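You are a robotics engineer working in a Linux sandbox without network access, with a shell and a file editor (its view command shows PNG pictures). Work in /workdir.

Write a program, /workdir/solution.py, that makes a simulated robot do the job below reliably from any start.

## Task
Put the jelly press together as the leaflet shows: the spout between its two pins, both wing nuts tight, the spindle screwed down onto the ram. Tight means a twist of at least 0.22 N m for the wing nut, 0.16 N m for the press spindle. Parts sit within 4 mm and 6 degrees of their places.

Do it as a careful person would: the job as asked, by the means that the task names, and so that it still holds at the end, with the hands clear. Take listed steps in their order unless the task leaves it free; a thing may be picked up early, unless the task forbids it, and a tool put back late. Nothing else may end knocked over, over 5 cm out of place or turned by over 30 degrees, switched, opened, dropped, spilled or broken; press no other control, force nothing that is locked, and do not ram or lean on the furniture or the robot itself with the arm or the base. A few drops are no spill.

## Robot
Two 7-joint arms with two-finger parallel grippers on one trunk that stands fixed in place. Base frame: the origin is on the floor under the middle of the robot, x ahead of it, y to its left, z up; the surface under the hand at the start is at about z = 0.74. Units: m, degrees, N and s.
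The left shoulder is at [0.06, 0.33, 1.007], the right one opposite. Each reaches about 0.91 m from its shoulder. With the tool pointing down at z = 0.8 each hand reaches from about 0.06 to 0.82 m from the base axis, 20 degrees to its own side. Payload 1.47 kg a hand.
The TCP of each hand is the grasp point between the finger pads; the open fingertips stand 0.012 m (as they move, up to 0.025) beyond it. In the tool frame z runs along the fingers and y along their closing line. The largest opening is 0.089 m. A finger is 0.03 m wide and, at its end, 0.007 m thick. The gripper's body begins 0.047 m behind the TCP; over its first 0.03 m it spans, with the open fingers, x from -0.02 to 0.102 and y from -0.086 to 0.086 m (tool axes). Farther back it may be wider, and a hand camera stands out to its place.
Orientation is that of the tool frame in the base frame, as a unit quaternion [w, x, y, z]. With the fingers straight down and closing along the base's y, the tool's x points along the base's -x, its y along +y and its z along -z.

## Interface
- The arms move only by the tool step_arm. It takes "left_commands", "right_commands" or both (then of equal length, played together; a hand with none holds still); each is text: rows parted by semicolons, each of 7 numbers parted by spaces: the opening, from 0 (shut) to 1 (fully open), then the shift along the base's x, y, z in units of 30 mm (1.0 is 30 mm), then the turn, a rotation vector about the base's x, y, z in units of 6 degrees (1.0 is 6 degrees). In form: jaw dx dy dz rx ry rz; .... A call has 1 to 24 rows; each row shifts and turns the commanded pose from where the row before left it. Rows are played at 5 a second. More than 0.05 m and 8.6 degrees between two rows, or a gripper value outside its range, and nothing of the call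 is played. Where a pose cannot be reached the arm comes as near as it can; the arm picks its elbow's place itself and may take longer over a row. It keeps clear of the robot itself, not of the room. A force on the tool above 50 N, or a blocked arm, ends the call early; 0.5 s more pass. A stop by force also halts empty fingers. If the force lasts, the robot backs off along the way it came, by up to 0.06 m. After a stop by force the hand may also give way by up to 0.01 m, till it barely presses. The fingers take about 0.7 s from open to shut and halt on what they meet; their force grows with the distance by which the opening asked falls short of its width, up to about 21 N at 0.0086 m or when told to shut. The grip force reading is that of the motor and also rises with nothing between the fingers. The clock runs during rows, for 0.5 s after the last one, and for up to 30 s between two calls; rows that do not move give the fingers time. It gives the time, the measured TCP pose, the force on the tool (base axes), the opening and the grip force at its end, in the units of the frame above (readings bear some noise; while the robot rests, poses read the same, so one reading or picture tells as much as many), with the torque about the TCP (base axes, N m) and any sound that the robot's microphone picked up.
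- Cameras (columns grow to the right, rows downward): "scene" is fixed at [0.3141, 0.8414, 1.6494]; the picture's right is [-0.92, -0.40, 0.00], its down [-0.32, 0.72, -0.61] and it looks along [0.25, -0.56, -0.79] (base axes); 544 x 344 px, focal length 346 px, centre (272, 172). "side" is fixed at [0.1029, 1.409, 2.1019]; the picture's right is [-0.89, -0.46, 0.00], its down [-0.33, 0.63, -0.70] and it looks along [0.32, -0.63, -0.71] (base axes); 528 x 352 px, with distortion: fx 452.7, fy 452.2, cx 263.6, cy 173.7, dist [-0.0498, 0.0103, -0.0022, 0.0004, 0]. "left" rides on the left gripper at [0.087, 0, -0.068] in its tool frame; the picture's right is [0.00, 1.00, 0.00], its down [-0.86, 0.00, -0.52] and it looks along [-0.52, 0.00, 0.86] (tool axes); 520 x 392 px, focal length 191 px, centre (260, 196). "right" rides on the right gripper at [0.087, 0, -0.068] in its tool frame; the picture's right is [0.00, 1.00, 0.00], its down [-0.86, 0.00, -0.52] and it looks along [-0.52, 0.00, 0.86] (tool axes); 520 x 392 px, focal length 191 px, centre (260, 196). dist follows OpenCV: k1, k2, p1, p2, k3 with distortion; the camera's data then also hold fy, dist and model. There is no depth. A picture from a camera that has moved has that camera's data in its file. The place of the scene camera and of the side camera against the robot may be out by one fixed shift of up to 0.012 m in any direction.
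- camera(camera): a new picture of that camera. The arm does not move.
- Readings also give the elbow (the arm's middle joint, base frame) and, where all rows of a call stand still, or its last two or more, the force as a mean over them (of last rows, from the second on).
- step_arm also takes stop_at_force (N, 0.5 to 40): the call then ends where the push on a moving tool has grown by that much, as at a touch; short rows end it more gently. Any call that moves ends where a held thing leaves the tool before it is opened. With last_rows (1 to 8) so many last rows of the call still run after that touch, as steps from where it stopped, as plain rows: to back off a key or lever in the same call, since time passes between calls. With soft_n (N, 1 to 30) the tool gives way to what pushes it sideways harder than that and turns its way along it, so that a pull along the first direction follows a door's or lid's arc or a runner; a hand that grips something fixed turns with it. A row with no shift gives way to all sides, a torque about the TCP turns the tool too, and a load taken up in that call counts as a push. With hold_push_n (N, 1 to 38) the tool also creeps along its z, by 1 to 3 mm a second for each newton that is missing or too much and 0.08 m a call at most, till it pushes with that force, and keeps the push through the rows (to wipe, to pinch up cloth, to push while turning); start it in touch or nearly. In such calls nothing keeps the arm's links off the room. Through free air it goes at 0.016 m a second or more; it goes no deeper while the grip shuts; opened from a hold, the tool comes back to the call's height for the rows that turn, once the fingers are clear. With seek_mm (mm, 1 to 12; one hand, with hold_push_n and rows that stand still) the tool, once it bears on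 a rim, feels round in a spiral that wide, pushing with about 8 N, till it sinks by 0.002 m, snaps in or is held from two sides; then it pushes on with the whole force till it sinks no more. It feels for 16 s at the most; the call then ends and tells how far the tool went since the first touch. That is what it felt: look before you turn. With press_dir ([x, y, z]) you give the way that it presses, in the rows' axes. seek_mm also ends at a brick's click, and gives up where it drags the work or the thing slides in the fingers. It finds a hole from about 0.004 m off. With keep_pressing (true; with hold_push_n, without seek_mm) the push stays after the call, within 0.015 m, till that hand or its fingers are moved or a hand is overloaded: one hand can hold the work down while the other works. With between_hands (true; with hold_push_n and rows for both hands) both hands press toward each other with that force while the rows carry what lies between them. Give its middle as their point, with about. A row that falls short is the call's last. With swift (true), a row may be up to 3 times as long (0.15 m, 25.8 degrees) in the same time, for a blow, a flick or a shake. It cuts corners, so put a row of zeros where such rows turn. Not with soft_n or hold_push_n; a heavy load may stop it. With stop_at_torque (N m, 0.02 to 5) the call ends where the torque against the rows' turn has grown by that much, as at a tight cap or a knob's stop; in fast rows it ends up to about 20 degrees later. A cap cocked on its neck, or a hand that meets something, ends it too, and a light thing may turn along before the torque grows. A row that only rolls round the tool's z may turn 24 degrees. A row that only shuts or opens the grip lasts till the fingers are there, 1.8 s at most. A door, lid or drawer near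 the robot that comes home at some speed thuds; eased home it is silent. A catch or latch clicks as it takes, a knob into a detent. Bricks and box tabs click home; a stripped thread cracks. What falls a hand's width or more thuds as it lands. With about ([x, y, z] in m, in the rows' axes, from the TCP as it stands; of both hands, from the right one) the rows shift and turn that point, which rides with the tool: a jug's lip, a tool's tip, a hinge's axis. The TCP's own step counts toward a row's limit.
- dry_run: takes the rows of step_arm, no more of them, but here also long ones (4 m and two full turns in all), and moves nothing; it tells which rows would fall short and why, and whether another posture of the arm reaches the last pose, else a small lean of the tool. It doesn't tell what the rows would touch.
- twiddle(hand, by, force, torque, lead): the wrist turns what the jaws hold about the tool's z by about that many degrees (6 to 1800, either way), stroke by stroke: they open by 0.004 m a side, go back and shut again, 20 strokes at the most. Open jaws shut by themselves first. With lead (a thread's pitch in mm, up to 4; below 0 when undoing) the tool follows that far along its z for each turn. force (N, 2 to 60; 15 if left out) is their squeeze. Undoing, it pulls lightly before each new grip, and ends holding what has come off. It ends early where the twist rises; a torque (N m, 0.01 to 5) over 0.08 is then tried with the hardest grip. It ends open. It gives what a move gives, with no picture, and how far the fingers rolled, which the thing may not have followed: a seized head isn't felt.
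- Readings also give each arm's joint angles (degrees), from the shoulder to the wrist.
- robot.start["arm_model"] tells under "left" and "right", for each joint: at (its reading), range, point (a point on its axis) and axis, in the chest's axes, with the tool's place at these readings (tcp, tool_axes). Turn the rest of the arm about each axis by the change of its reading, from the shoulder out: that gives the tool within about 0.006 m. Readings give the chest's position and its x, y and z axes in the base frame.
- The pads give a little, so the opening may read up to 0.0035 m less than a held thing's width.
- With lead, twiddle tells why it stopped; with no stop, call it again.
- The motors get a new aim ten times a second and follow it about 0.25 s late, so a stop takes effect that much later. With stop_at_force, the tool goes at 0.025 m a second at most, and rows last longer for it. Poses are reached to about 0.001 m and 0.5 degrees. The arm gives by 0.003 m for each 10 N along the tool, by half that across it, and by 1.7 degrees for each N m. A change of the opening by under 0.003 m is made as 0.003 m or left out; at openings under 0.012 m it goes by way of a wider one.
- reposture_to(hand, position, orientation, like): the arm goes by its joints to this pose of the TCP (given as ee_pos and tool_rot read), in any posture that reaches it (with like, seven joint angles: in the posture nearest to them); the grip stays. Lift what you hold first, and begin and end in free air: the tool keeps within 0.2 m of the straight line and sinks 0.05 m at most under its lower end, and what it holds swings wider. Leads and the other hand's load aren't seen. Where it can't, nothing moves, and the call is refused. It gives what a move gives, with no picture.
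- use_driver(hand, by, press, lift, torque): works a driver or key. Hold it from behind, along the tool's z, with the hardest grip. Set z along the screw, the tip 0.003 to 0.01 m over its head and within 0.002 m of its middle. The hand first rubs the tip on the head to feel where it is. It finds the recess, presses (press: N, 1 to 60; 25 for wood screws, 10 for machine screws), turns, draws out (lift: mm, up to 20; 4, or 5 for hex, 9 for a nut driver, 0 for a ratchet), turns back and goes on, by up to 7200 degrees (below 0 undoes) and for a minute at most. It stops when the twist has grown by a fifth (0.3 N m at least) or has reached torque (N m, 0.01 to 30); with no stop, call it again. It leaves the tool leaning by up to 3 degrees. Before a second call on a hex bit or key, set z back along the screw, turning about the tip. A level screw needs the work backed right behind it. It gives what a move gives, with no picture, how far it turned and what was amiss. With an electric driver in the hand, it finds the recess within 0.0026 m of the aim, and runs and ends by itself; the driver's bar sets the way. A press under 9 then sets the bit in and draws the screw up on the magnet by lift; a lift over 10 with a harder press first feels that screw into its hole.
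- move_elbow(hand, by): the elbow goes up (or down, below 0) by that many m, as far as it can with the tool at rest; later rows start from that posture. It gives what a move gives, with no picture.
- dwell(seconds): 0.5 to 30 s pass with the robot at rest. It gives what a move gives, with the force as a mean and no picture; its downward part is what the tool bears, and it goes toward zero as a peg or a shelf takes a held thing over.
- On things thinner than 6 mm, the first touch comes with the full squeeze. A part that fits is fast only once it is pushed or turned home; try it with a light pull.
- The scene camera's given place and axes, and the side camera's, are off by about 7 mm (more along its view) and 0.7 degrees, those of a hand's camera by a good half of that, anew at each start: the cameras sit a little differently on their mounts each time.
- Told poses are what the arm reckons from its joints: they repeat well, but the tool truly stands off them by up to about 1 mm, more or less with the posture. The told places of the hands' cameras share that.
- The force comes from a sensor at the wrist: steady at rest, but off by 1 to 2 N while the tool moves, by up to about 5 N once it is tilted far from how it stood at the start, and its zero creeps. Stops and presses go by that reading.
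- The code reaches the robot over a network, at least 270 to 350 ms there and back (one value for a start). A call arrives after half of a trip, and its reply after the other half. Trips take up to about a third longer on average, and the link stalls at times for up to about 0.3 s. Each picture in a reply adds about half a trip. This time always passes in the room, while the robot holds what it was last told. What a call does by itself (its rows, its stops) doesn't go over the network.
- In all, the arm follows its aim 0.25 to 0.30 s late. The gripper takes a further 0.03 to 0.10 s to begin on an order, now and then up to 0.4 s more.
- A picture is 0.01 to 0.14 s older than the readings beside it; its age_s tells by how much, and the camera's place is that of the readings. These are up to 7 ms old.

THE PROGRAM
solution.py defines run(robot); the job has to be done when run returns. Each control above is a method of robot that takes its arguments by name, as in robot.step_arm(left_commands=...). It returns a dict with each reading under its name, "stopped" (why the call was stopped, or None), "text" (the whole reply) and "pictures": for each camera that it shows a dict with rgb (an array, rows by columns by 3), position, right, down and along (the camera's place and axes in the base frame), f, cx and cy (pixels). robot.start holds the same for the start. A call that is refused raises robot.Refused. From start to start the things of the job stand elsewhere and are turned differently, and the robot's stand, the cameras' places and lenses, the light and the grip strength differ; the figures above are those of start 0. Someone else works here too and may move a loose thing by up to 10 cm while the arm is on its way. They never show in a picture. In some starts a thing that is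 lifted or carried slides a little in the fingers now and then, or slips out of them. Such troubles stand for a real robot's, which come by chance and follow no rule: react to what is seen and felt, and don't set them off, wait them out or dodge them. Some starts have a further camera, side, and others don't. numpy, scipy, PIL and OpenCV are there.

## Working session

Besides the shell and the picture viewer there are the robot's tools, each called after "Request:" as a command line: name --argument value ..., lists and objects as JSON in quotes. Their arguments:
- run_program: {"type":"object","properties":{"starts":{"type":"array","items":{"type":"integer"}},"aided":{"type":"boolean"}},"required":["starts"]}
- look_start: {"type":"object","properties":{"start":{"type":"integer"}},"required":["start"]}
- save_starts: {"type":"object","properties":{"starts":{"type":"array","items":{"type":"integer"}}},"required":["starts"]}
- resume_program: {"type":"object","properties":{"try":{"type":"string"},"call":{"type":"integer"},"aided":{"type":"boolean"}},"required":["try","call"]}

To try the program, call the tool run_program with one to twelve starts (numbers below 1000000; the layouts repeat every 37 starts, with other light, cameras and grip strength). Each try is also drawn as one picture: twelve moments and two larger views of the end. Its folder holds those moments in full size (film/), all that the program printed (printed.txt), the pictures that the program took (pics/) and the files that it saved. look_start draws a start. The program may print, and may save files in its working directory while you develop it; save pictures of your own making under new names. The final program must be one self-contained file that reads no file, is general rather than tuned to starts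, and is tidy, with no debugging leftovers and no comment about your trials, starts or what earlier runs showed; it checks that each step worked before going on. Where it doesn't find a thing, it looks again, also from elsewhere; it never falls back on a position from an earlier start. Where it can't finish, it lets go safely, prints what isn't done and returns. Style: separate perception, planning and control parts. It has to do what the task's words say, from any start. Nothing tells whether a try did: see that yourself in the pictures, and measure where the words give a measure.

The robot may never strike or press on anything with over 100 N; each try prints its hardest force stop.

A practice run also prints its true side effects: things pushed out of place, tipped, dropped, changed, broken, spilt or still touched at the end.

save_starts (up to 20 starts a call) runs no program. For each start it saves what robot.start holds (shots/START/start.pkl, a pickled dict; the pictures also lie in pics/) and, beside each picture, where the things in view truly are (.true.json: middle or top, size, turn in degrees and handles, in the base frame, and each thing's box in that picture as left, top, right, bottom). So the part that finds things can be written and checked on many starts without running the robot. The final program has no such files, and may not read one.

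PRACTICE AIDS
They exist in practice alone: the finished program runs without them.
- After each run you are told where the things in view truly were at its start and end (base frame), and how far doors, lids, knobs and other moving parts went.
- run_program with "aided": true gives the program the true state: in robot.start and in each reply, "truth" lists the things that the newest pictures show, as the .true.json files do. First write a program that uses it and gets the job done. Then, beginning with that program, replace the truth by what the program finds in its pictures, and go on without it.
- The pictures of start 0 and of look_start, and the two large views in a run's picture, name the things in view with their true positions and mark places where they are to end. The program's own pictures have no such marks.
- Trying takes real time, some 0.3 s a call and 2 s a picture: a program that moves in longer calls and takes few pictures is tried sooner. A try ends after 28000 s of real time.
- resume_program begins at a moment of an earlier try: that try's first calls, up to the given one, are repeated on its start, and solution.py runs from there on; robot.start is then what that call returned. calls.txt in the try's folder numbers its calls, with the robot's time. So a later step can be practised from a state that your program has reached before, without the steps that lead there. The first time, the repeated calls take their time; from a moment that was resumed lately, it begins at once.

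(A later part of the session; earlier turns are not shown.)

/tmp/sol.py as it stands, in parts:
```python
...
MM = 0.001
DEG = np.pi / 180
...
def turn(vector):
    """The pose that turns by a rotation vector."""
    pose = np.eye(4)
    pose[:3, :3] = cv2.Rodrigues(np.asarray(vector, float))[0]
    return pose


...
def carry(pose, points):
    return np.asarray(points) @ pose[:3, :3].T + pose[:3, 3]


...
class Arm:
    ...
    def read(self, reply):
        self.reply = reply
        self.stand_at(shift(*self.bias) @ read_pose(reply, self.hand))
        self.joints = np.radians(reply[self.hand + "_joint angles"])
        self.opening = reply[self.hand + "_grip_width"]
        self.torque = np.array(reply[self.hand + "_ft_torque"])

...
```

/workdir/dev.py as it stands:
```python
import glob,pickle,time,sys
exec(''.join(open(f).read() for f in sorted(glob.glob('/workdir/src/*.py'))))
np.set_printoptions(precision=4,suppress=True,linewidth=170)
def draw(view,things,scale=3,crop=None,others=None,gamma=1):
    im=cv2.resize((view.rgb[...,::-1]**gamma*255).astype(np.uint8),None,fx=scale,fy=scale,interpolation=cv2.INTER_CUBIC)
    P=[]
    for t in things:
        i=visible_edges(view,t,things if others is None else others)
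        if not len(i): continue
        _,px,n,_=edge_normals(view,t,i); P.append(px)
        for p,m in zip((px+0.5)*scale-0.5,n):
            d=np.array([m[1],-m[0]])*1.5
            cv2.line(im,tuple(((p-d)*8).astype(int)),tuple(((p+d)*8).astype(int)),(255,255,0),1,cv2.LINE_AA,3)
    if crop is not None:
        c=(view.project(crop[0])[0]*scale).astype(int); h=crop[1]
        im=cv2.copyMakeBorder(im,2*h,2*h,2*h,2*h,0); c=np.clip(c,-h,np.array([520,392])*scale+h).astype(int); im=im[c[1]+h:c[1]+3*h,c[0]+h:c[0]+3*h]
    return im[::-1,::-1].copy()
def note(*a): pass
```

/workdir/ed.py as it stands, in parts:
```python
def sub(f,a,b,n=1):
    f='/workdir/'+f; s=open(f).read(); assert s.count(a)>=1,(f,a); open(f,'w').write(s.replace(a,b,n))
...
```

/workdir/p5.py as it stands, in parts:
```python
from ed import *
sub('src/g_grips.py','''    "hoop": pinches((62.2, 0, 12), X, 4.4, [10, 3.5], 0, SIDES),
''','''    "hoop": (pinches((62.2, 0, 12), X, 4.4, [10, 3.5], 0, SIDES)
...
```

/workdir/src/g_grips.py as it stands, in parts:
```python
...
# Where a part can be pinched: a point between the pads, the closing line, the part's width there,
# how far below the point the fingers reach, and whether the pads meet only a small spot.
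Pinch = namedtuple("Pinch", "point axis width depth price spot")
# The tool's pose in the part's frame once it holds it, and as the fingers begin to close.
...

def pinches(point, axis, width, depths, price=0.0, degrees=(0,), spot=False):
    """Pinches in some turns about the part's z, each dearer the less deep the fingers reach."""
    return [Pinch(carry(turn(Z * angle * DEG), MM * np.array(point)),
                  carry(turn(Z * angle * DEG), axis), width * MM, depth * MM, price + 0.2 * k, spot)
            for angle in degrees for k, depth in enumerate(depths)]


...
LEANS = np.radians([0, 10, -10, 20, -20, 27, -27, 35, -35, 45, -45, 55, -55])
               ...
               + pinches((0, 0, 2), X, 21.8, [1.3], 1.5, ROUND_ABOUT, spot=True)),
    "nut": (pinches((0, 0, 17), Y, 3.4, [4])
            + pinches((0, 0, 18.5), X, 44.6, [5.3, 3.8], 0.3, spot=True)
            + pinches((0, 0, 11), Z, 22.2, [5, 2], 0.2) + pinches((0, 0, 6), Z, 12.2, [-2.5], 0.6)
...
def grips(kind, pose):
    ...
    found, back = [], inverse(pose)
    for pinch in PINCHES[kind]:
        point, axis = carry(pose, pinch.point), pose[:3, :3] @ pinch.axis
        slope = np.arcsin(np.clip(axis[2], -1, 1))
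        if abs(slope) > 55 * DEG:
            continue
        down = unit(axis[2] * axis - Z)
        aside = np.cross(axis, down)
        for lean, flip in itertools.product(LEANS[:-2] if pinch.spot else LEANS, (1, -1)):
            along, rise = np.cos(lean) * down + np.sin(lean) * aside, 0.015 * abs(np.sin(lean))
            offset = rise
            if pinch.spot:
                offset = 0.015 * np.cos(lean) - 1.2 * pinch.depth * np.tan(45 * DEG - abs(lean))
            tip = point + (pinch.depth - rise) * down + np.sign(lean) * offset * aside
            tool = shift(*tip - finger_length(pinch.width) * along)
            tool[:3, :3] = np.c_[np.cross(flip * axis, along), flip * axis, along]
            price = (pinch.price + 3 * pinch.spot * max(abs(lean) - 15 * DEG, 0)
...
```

View /workdir/v/a.png

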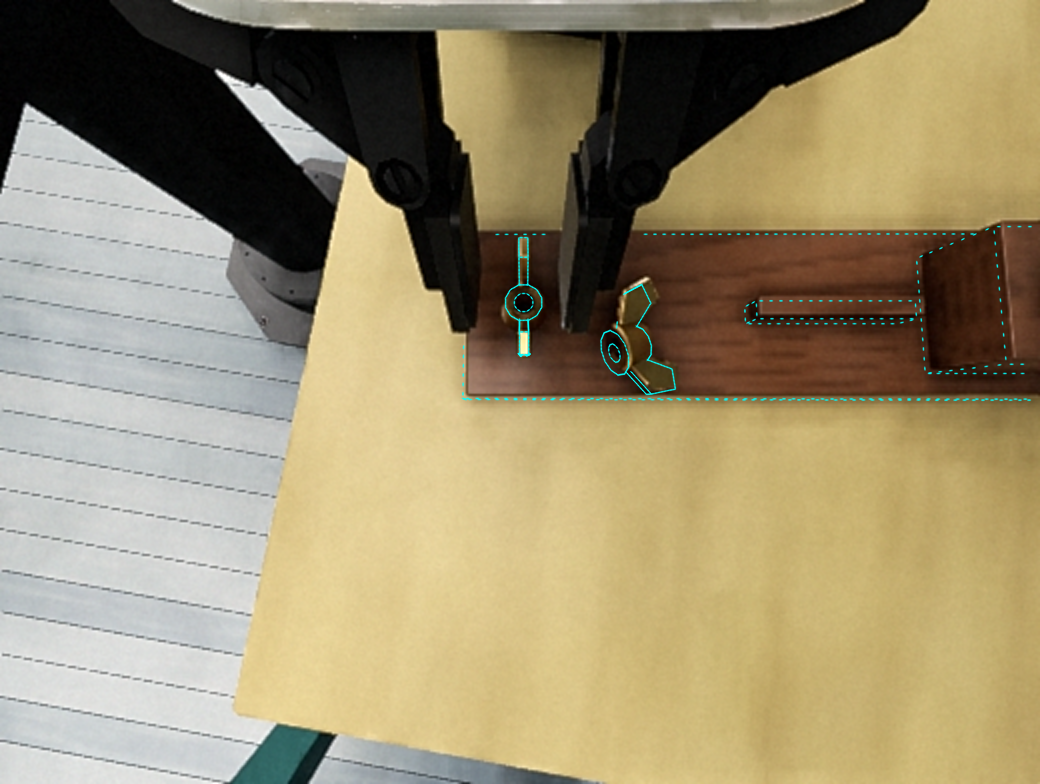

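```bash
cd /workdir && python - <<'E'
from ed import *
f='src/g_grips.py'
sub(f,'''# how far below the point the fingers reach, and whether the pads meet only a small spot.
Pinch = namedtuple("Pinch", "point axis width depth price spot")''','''# how far below the point the fingers reach, whether the pads meet only a small spot, and how far
# the tool may lean.
Pinch = namedtuple("Pinch", "point axis width depth price spot lean")''')
sub(f,'''def pinches(point, axis, width, depths, price=0.0, degrees=(0,), spot=False):
    """Pinches in some turns about the part's z, each dearer the less deep the fingers reach."""
    return [Pinch(carry(turn(Z * angle * DEG), MM * np.array(point)),
                  carry(turn(Z * angle * DEG), axis), width * MM, depth * MM, price + 0.2 * k, spot)
            for angle in degrees for k, depth in enumerate(depths)]
''','''def pinches(point, axis, width, depths, price=0.0, degrees=(0,), spot=False, lean=60):
    """Pinches in some turns about the part's z, each dearer the less deep the fingers reach."""
    return [Pinch(carry(motion, MM * np.array(point)), carry(motion, axis), width * MM, depth * MM,
                  price + 0.2 * k, spot, min(lean, 50 if spot else lean) * DEG)
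            for motion in (turn(Z * angle * DEG) for angle in degrees)
            for k, depth in enumerate(depths)]
''')
sub(f,'''    "nut": (pinches((0, 0, 17), Y, 3.4, [4])
''','''    "nut": (pinches((0, 0, 17), Y, 3.4, [4], lean=15)
            + pinches((11, 0, 13), Y, 3.4, [4], 0.1, (0, 180), lean=40)
''')
sub(f,"itertools.product(LEANS[:-2] if pinch.spot else LEANS, (1, -1))","itertools.product(LEANS[abs(LEANS) < pinch.lean], (1, -1))")
E
./build.sh && cat t65.py | head -50; cat > t70.py <<'E'
exec(open('/workdir/off.py').read())
E
cat off.py
```

```text
"""offline planner dry run on the survey bed"""
from sv2 import *
import dev
S=pickle.load(open('shots/0/start.pkl','rb'))
class R: start=S
def desc(tag,take,seat): 
    th=take.thing; return '[%s %s %s w%.0f/%.0f lean%.0f,%.0f%s%s]'%(tag,th.kind[:3],take.hand[0],take.grip.width*1e3,take.opening*1e3,lean_of(th.pose@take.grip.closing)/DEG,lean_of(seat.pose@take.grip.pose)/DEG,' tilt%.0f'%(tilt_of(seat.pose)/DEG) if tilt_of(seat.pose)>0.05 else '',' lev' if apart(take.grip.pose,take.grip.closing)[1]>0.01 else '')
for n in (list(map(int,sys.argv[2:])) or range(37))[int(sys.argv[1])::2]:
    H=Job(R()); W=H.world; W.outline=world(bed(n),cks(bed(n))[0])[0].outline
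    W.things=[Thing(k,p,Shape(s,6*MM) if s else None) for k,p,s in pickle.load(open('/tmp/w%d.pkl'%n,'rb'))]
    W.things=[t for t in W.things if t.kind!='clutter' or t.shape.high[2]>TABLE+0.05]
    for a in H.arms.values():
        side=np.sign(a.chain.shoulder[1]); r=H.route(a,tool_pose((0.3, side * 0.55, SURVEY_HEIGHT + 0.02), side * 130 * DEG)); a.joints=r.joints; a.tool=a.chain.forward(r.joints)[0]
    H.relax=lambda a: None
    for a in H.arms.values(): a.joints=a.chain.elbow_up(a.tool)
    relays=0; out=[]; t0=time.time()
    if W.missing('washer'): W.things.append(Thing('washer',W.every('board')[0].pose@shift(0.0055,0,0.016)))
    for kind in ORDER[1:]:
        for k in range(len(W.every(kind))):
            if kind!="nut":
                th=W.loose(kind)[0]; th.pose=H.planner.next_seat(kind)[0].pose; th.fitted=True; continue
            for tries in range(4):
                plan=H.plan(kind)
                if not plan or tries==3:
                    out.append('FAIL %s %d'%(kind,k)); pickle.dump([(t.kind,t.pose,t.fitted,t.shape.solids if t.kind=='clutter' else None) for t in W.things],open('/tmp/f%d%s.pkl'%(n,kind),'wb')); th=W.loose(kind)[0]; th.pose=H.planner.next_seat(kind)[0].pose; th.fitted=True; break
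                take,seat=plan; th=take.thing
                if lying(th) or (not seat.base and tries) or seat.base and lean_of(seat.pose@take.grip.pose)>0.05: out.append(desc('put' if seat.base else 'relay',take,seat))
                if not seat.base: relays+=1
                th.pose=seat.pose
                if seat.base: th.fitted=True; break
                th.pose=set_down(th)
    print(n,'R%d'%relays,' '.join(out),'%.0fs'%(time.time()-t0),flush=True)
"""offline restore of a checkpoint"""
import os,sys
os.makedirs('/tmp/off',exist_ok=True); os.chdir('/tmp/off')
import glob
exec(''.join(open(f).read() for f in sorted(glob.glob('/workdir/src/*.py')))+open('/workdir/devtail.py').read())
def note(*a): print(" ".join("%.3f" % x if isinstance(x, float) else str(x) for x in a).replace("np.float64", "").replace("array", ""))
class Fake:
    Refused=Exception; start=None
def load(run,call):
    run=os.path.basename(sorted(glob.glob('/workdir/runs/%s*'%run))[0])
    return restore(Fake(),run,call)
def getview(run,c):
    d=sorted(glob.glob('/workdir/runs/%s*'%run))[0]; m=pickle.load(open(f'{d}/v_{c}.pkl','rb'))
    L=Lens(); L.error=m['lens']; L.table=m.get('table',L.table); t=m['told']
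    return View(dict(rgb=cv2.imdecode(m['png'],1)[...,::-1],f=m['focal'],cx=m['centre'][0]+.5,cy=m['centre'][1]+.5,right=t[:3,0],down=t[:3,1],along=t[:3,2],position=t[:3,3]),L,m['opening'])
def getviews(run,a,b):
    d=sorted(glob.glob('/workdir/runs/%s*'%run))[0]
    return [getview(run,c) for c in range(a,b+1) if os.path.exists(f'{d}/v_{c}.pkl')]
```

```bash
cd /workdir && export OMP_NUM_THREADS=1 && (python t65.py 0 0 17 19 21 23 26 27 33 > /tmp/a0.txt 2>&1 & python t65.py 1 0 17 19 21 23 26 27 33 > /tmp/a1.txt 2>&1; wait); grep -v "no route" /tmp/a0.txt /tmp/a1.txt | cut -c1-260; grep -n "CHECKPOINT" runs/076_start555/log.txt | sed -n 18,24p; cat build.sh
```

```text
/tmp/a0.txt:0 R1 [put nut l w3/25 lean20,20] [relay nut r w45/67 lean10,52 tilt36] 2s
/tmp/a0.txt:19 R0 [put nut l w3/25 lean10,10] 1s
/tmp/a0.txt:23 R1 [put nut r w3/25 lean10,10] 1s
/tmp/a0.txt:27 R1 [put nut l w3/25 lean10,10] 1s
/tmp/a1.txt:17 R0 [put nut l w3/25 lean20,20] 1s
/tmp/a1.txt:21 R1 [put nut l w3/25 lean10,10] [relay nut l w45/59 lean35,27 tilt36] 4s
/tmp/a1.txt:26 R0 [put nut l w3/25 lean10,10] 1s
/tmp/a1.txt:33 R1 [relay nut l w45/67 lean10,52 tilt36] 4s
367:[270 77s] CHECKPOINT ['stave']
401:[294 79s] CHECKPOINT ['stave']
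402:[294 79s] CHECKPOINT ['stave']
435:[320 81s] CHECKPOINT ['stave']
477:[350 83s] CHECKPOINT ['stave']
478:[350 83s] CHECKPOINT ['stave']
510:[375 85s] CHECKPOINT ['stave']
#!/bin/bash
# build.sh [run call] ; EXP=file adds an experiment
cd /workdir; cat src/*.py devtail.py > solution.py
if [ -n "$1" ]; then echo "RESUME=('$1',$2)" >> solution.py; else echo "RESUME=None" >> solution.py; fi
[ -n "$EXP" ] && cat $EXP >> solution.py
python -m pyflakes solution.py 2>/dev/null | grep -v "redefinition\|imported but" | head; python -m py_compile solution.py
```

```bash
cd /workdir && grep -n "CHECKPOINT" runs/076_start555/log.txt | sed -n 34,48p; grep -n "TAKE.* nut" runs/076_start555/log.txt | head -3; ./build.sh 076_start555 598
```

```text
726:[541 99s] CHECKPOINT ['washer']
727:[541 99s] CHECKPOINT ['washer']
762:[569 102s] CHECKPOINT ['washer']
800:[598 103s] CHECKPOINT ['washer']
801:[598 103s] CHECKPOINT ['nut']
831:[626 119s] CHECKPOINT ['nut']
863:[655 122s] CHECKPOINT ['nut']
895:[687 138s] CHECKPOINT ['nut']
912:[701 140s] CHECKPOINT ['nut']
944:[730 143s] CHECKPOINT ['nut']
973:[757 145s] CHECKPOINT ['nut']
1015:[793 152s] CHECKPOINT ['nut']
1031:[806 153s] CHECKPOINT ['nut']
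1059:[833 156s] CHECKPOINT ['nut']
1088:[860 158s] CHECKPOINT ['nut']
815:[612 119s] TAKE left nut [ 0.504 -0.262  0.759] tilt 0 lean 27 width 0.003 opening 0.025
844:[639 122s] TAKE left nut [ 0.504 -0.262  0.759] tilt 0 lean 27 width 0.003 opening 0.025
896:[687 140s] TAKE left nut [ 0.5   -0.24   0.759] tilt 0 lean 27 width 0.003 opening 0.025
```

Request:
resume_program --try "076_start555" --call 598

```text
start 555: the program ran to its end; ended at 2265 s after 343 calls; force stops 0; side effects: none; picture: runs/077_start555/film.png
truly, at the start (base frame, m): jelly press stand middle [0.703, 0.205, 0.835], turned -10.0 degrees; juice pan middle [0.55, 0.505, 0.75], turned 171.0 degrees; socket ring middle [0.797, 0.439, 0.749], turned 174.0 degrees; oak stave middle [0.504, 0.053, 0.787], turned 27.0 degrees; oak stave middle [0.442, 0.063, 0.787], turned 38.0 degrees; oak stave middle [0.793, -0.153, 0.787], turned -117.0 degrees; oak stave middle [0.441, -0.061, 0.787], turned -76.0 degrees; oak stave middle [0.454, 0.175, 0.787], turned -98.0 degrees; oak stave middle [0.5, -0.167, 0.787], turned 179.0 degrees; oak stave middle [0.555, -0.16, 0.787], turned -168.0 degrees; oak stave middle [0.629, -0.044, 0.787], turned 80.0 degrees; oak stave middle [0.681, -0.136, 0.787], turned 104.0 degrees; basket hoop middle [0.741, -0.021, 0.748], turned -97.0 degrees; wooden ram middle [0.852, 0.636, 0.788], turned -161.0 degrees; press yoke middle [0.504, 0.225, 0.751], turned -94.0 degrees; thick washer middle [0.608, -0.244, 0.758], turned -80.0 degrees
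truly, at the end (base frame, m): jelly press stand middle [0.703, 0.205, 0.835], turned -10.0 degrees; juice pan middle [0.701, 0.19, 0.782], turned -10.0 degrees; socket ring middle [0.702, 0.204, 0.785], turned 110.0 degrees; oak stave middle [0.756, 0.223, 0.827], turned 110.0 degrees; oak stave middle [0.661, 0.24, 0.827], turned -130.0 degrees; oak stave middle [0.693, 0.149, 0.827], turned -10.0 degrees; oak stave middle [0.732, 0.156, 0.827], turned -150.0 degrees; oak stave middle [0.647, 0.204, 0.827], turned -90.0 degrees; oak stave middle [0.661, 0.168, 0.827], turned 130.0 degrees; oak stave middle [0.732, 0.253, 0.827], turned -30.0 degrees; oak stave middle [0.756, 0.185, 0.827], turned 70.0 degrees; oak stave middle [0.695, 0.26, 0.827], turned 10.0 degrees; basket hoop middle [0.705, 0.205, 0.865], turned -50.0 degrees; wooden ram middle [0.703, 0.203, 0.842], turned 170.0 degrees; press yoke middle [0.704, 0.205, 0.911], turned -10.0 degrees; thick washer middle [0.813, 0.185, 0.918], turned -59.0 degrees
undone: []
```

```bash
cd /workdir; grep -E "TAKE|LOST|TIGHT|LEFT|off|PUSH|put together" runs/077_start555/log.txt | cut -c1-200; tail -3 runs/077_start555/printed.txt
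```

```text
[612 6s] TAKE left nut [ 0.504 -0.262  0.759] tilt 0 lean 20 width 0.003 opening 0.025
[629 7s]    off [ 0.618  0.902 31.315] [-0.083 -0.494 -0.067]
[632 7s]    off [-0.51  -0.372 22.835] [-0.196 -0.04  -0.077]
[635 7s]    off [-0.124  0.631  7.427] [ 0.249 -0.06  -0.048]
[637 7s] LEFT -0.984
[720 7s] TIGHT nut True -0.146
[720 9s] TAKE right nut [ 0.553 -0.268  0.756] tilt 97 lean 10 width 0.045 opening 0.067
[737 10s]    off [ 0.059 70.211 95.62 ] [-0.104 -0.06  -0.135]
[740 10s]    off [-0.448 12.956 18.677] [-0.055  0.223  0.287]
[743 10s]    off [-0.54   5.476  7.798] [-0.079 -0.074 -0.153]
[745 10s] LEFT -0.393
[760 11s] TAKE left nut [0.508 0.126 0.751] tilt 0 lean 0 width 0.003 opening 0.025
[772 11s]    off [-0.897  0.292 31.224] [0.195 0.107 0.306]
[775 11s]    off [-0.873  0.012 23.926] [ 0.186  0.105 -0.177]
[778 12s]    off [-0.725  0.016  6.255] [ 0.201  0.204 -0.152]
[780 12s] LEFT 0.655
[864 12s] TIGHT nut True -0.149
[864 12s] TAKE left spindle [ 0.696 -0.23   0.788] tilt 0 lean 45 width 0.050 opening 0.072
[876 13s]    off [ 0.238 -2.016 31.026] [-0.154 -0.043 -0.007]
[879 13s]    off [ 0.067  0.19  23.02 ] [ 0.357 -0.167  0.022]
[882 13s]    off [-0.869  0.605  7.023] [0.502 0.322 0.017]
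[884 13s] LEFT -0.609
[939 13s] TIGHT spindle True 0.083
undone: []
```

```bash
cd /workdir && rm -rf src_ctx18 && cp -r src src_ctx18 && cat final.py && python final.py && python lint.py solution.py; python -m pyflakes solution.py; wc solution.py; grep -n -i -E "note\(|checkpoint|pickle|open\(|RESUME|start [0-9]|trial" solution.py; head -40 solution.py; tail -175 solution.py
```

```text
import ast, glob, re, sys
text = "".join(open(f).read() for f in sorted(glob.glob("/workdir/src/*.py")))
tree = ast.parse(text)
drop = set()
for node in ast.walk(tree):
    if isinstance(node, ast.Expr) and isinstance(node.value, ast.Call) and getattr(node.value.func, "id", "") in ("note", "checkpoint"):
        drop |= set(range(node.lineno, node.end_lineno + 1))
lines = [l for i, l in enumerate(text.split("\n"), 1) if i not in drop]
out = "\n".join(lines)
ast.parse(out)
assert "note(" not in out and "checkpoint" not in out
open(sys.argv[1] if len(sys.argv) > 1 else "/workdir/solution.py", "w").write(out)
print(len(drop), "lines dropped;", len(lines), "lines;", "long:", [i for i, l in enumerate(lines, 1) if len(l) > 100])
24 lines dropped; 2825 lines; long: []
unused def run 2822
undefined set()
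  2824  16717 136249 solution.py
1316:        trial = thing.moved(thing.pose)
1317:        value = polish(trial, views, others)
1321:            thing.pose = trial.pose
1329:        trial, value = best_fit(starts, views, others, FLAT)
1331:            self.move_press(trial.pose @ inverse(stand.pose))
1370:            trial, value = thing.moved(start), -1
1372:                rival = trial.moved(trial.pose)
1377:                trial, value = rival, value + gain
1378:            fits.append((trial.pose, value))
1417:        def support(trial):
1418:            possible = bite(trial, view) > least_bite and apart(trial.pose, thing.pose)[0] < most
1419:            return edge_support(trial, [view], others)[0] * possible
1424:        trials = [thing.moved(twisted(thing.pose, play[:, :2] @ (-drop, sag), thing.middle))
1427:        steady, trials = thing.moved(thing.pose), sorted(trials, key=support)[-3:]
1429:        for trial in trials:
1430:            fit([trial], [play], [view], others, (4, 2.8, 2, 1.4, 1, 1))
1431:        slid = max(trials, key=support)
"""Assemble the jelly press in the order of its leaflet.

The file has five parts: geometry (poses and part models), perception (finding the parts in
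pictures), planning (reach, clearance, choice of grips), control (arm motions and touches) and
the job itself. Lengths are in metres and angles in radians unless a name says otherwise.
"""
import contextlib
import copy
import heapq
import itertools
from collections import Counter, namedtuple
from functools import cached_property, lru_cache

import cv2
import numpy as np
from scipy import ndimage, sparse
from scipy.linalg import block_diag
from scipy.spatial import ConvexHull, cKDTree

# =============================================================================================
# Geometry
# =============================================================================================

MM = 0.001
DEG = np.pi / 180
TABLE = 0.74
X, Y, Z = np.eye(3)
HANDS = ("left", "right")


def norm(v):
    return np.linalg.norm(v, axis=-1)


def unit(v):
    v = np.asarray(v, float)
    return v / np.maximum(norm(v), 1e-12)[..., None]


def wrap(angle, period=2 * np.pi):
                print("Setback:", setback)
                doubted += setback.things

    def clear_away(self):
        for arm in self.arms.values():
            self.put_back(arm)
        for arm in self.arms.values():
            with contextlib.suppress(Setback):
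                self.park(arm)

    def advance(self, kind):
        """Make one move that brings a part of a kind into its place, or nearer to it."""
        for hoop in self.world.loose("hoop"):
            if self.world.at_basket(hoop) and not seat_under(self.world, hoop):
                return self.free(hoop)
        if not (self.world.loose(kind) or self.seek(kind) or self.seek(kind, leniency=0.8)):
            raise Trouble(f"the {kind} is not to be found")
        for thing in self.world.loose(kind):
            seat = seat_under(self.world, thing)
            if seat:
                return self.make_fast(thing, seat)
        plan = self.plan(kind)
        if not plan or self.misses > 1:
            stuck = [plan[0].thing] if plan else self.world.loose(kind)
            for take, move in filter(None, map(self.planner.push, stuck)):
                self.planner.failed, self.misses = [], 0
                self.push(take, move)
                return self.recover([take.thing])
        if not plan:
            self.planner.failed.clear()
            raise Setback(f"there is no way to move the {kind}", *self.world.loose(kind))
        return self.transfer(*plan)

    def free(self, hoop):
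        """Lay a caught hoop aside, or else a stave, so that the fingers get at the hoop."""
        (stand,) = self.world.every("stand")
        staves = [stave for stave in self.world.every("stave") if seat_under(self.world, stave)]
        staves.sort(key=lambda stave: 0.15 * abs(carry(inverse(stand.pose), stave.middle)[0])
                    - carry(inverse(hoop.pose), stave.middle)[2])
        for thing, chain in itertools.product([hoop] + staves, self.chains.values()):
            fitted, thing.fitted = thing.fitted, False
            plan = self.plan_relay(thing, 48 * DEG, chain)
            if plan:
                self.transfer(*plan)
                return self.recover([hoop])
            thing.fitted = fitted
        raise Trouble("the hoop is caught on the staves")

    def transfer(self, take, seat):
        """Move a part, and see how it has come to rest."""
        thing, tumbled = take.thing, lying(take.thing)
        if thing.kind == "yoke" and seat.base:
            views = [self.look_round(top, 0.05, 3, [take.hand]) for top in self.world.studs()]
            self.world.sight_studs(sum(views, []), 5 * MM)
        self.planner.failed.append((thing.pose @ take.grip.closing, take.grip.width))
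        arm = self.take(take)
        self.put(arm, seat)
        self.planner.failed.pop()
        if seat.twist:
            off = np.clip(origin(thing.pose) - origin(seat.pose), -2 * MM, 2 * MM) * (1, 1, 0)
            thing.pose = place(*origin(seat.pose) + off, yaw_of(thing.pose))
        elif seat.base:
            thing.pose = seat.pose
            confirmed = self.world.confirm(thing, arm.look(), LOOSE * 0.2, 0.35)
            if not (confirmed and seat_under(self.world, thing)):
                raise Setback(f"the {thing.kind} does not look seated", thing)
        else:
            thing.pose = set_down(thing)
            if tumbled:
                self.seek(thing.kind, thing)

    def make_fast(self, thing, seat):
        """Finish a part that sits in its seat."""
        x, y, z = origin(thing.pose)
        thing.pose = place(x, y, z if seat.twist else seat.pose[2, 3], yaw_of(thing.pose))
        if seat.twist:
            self.tighten(thing, seat)
        elif thing.kind in ("stave", "washer"):
            thing.pose = seat.pose
        elif thing.kind == "pan":
            face_spout(thing, self.look_round((x, y, z), 0.2, 3), self.world.besides(thing))
            if not seat_under(self.world, thing):
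                raise Setback("the spout is not between its pins", thing)
        elif thing.kind == "hoop":
            if not (self.check_hoop(thing) and seat_under(self.world, thing)):
                raise Setback("the hoop does not rest on the staves' shoulders", thing)
        elif thing.kind == "stand" and not any(
                self.world.face_stand(thing, self.look_round((x, y, z), height, count))
                for height, count in ((0.24, 3), (0.2, 4))):
            raise Setback("the stand's pins are not to be made out", thing)
        thing.fitted = True
        self.planner.failed.clear()

    def plan(self, kind):
        """The next move for a part of a kind; or None."""
        loose, goal = self.world.loose(kind), origin(self.planner.next_seat(kind)[0].pose)
        chains = sorted(self.chains.values(), key=lambda chain: norm(chain.shoulder - goal))
        for most_lean in np.radians([58] if kind == "spindle" else [3, 22, 37]):
            plan = self.choose(self.planner.direct(loose, most_lean))
            for chain, thing in itertools.product(chains, loose):
                plan = plan or self.plan_relay(thing, most_lean, chain)
            if plan:
                return plan
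        detours = (self.choose(self.planner.detours(thing)) for thing in loose if lying(thing))
        return next(filter(None, detours), None)

    def plan_relay(self, thing, most_lean, chain):
        """A move to a place on the table from which the part is sure to go on; or None."""
        pose, shunned = thing.pose, []
        for _ in range(4):
            plan = self.choose(self.planner.relays(thing, most_lean, chain, shunned))
            if not plan:
                return None
            thing.pose = set_down(thing.moved(plan[1].pose))
            onward, thing.pose = self.choose(self.planner.direct([thing], most_lean)), pose
            if onward:
                return plan
            shunned.append(plan[1].pose)
        return None

    def recover(self, doubted):
        """Free the hands, and work off a list of things whose places are in doubt."""
        for arm in self.arms.values():
            doubted.insert(0, arm.held)
            self.put_back(arm)
        while doubted:
            thing = doubted.pop(0)
            if thing not in self.world.things or (thing.kind == "hoop" and self.check_hoop(thing)):
                continue
            if not thing.fitted:
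                thing.pose = raised(thing.pose, -max(hovering(thing, self.world.things), 0))
            self.seek(thing.kind, thing)

    def check_hoop(self, hoop):
        """Look at the hoop from all sides, if it is at the basket; tell whether it is there."""
        return self.world.at_basket(hoop) and self.world.refit_hoop(
            hoop, self.look_round(hoop.middle, 0.1, 4))

    def seek(self, kind, doubted=None, leniency=1.0):
        """Look for a part that is missing or in doubt; tell whether it was found."""
        doubted = [doubted] if doubted else []
        known = len(self.world.every(kind)) - len(doubted)
        points = [thing.middle for thing in doubted] or self.world.homes(kind)
        for views, region, close in self.lookouts(kind, points):
            self.world.take_stock(views, region, [kind] * close, doubted)
            if close and leniency < 1:
                self.world.find([kind], views, region, leniency=leniency)
            if len(self.world.every(kind)) > known:
                return True
        return False

    def lookouts(self, kind, points):
        """Pictures, their region and whether they are close-ups: near points, then all over."""
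        def close_up(point):
            views = self.look_round(point, 0.09 if kind in SMALL else 0.13, 4)
            return views, grown(point[:2], 0.14), True

        def overviews():
            for x, y, _ in points:
                yield self.look_round((x, y, TABLE), 0.24, 3), grown((x, y), 0.22)
            views = self.tour((hand, parking(chain)) for hand, chain in self.chains.items())
            yield self.survey(views), grown(self.world.outline, 0.02)

        if kind in SMALL:
            yield from map(close_up, points)
        for views, region in overviews():
            yield views, region, False
            glimpses = search(kind, views, self.world.known(kind), region, 3)
            yield from (close_up(thing.middle) for thing, value in glimpses[:4]
                        if kind in SMALL or value > 0.5 * KINDS[kind].least)


def run(robot):
    undone = Job(robot).work(robot.start)
    print("Not done: " + ", ".join(undone) if undone else "The press is put together.")
python3.13: No module named pyflakes
```

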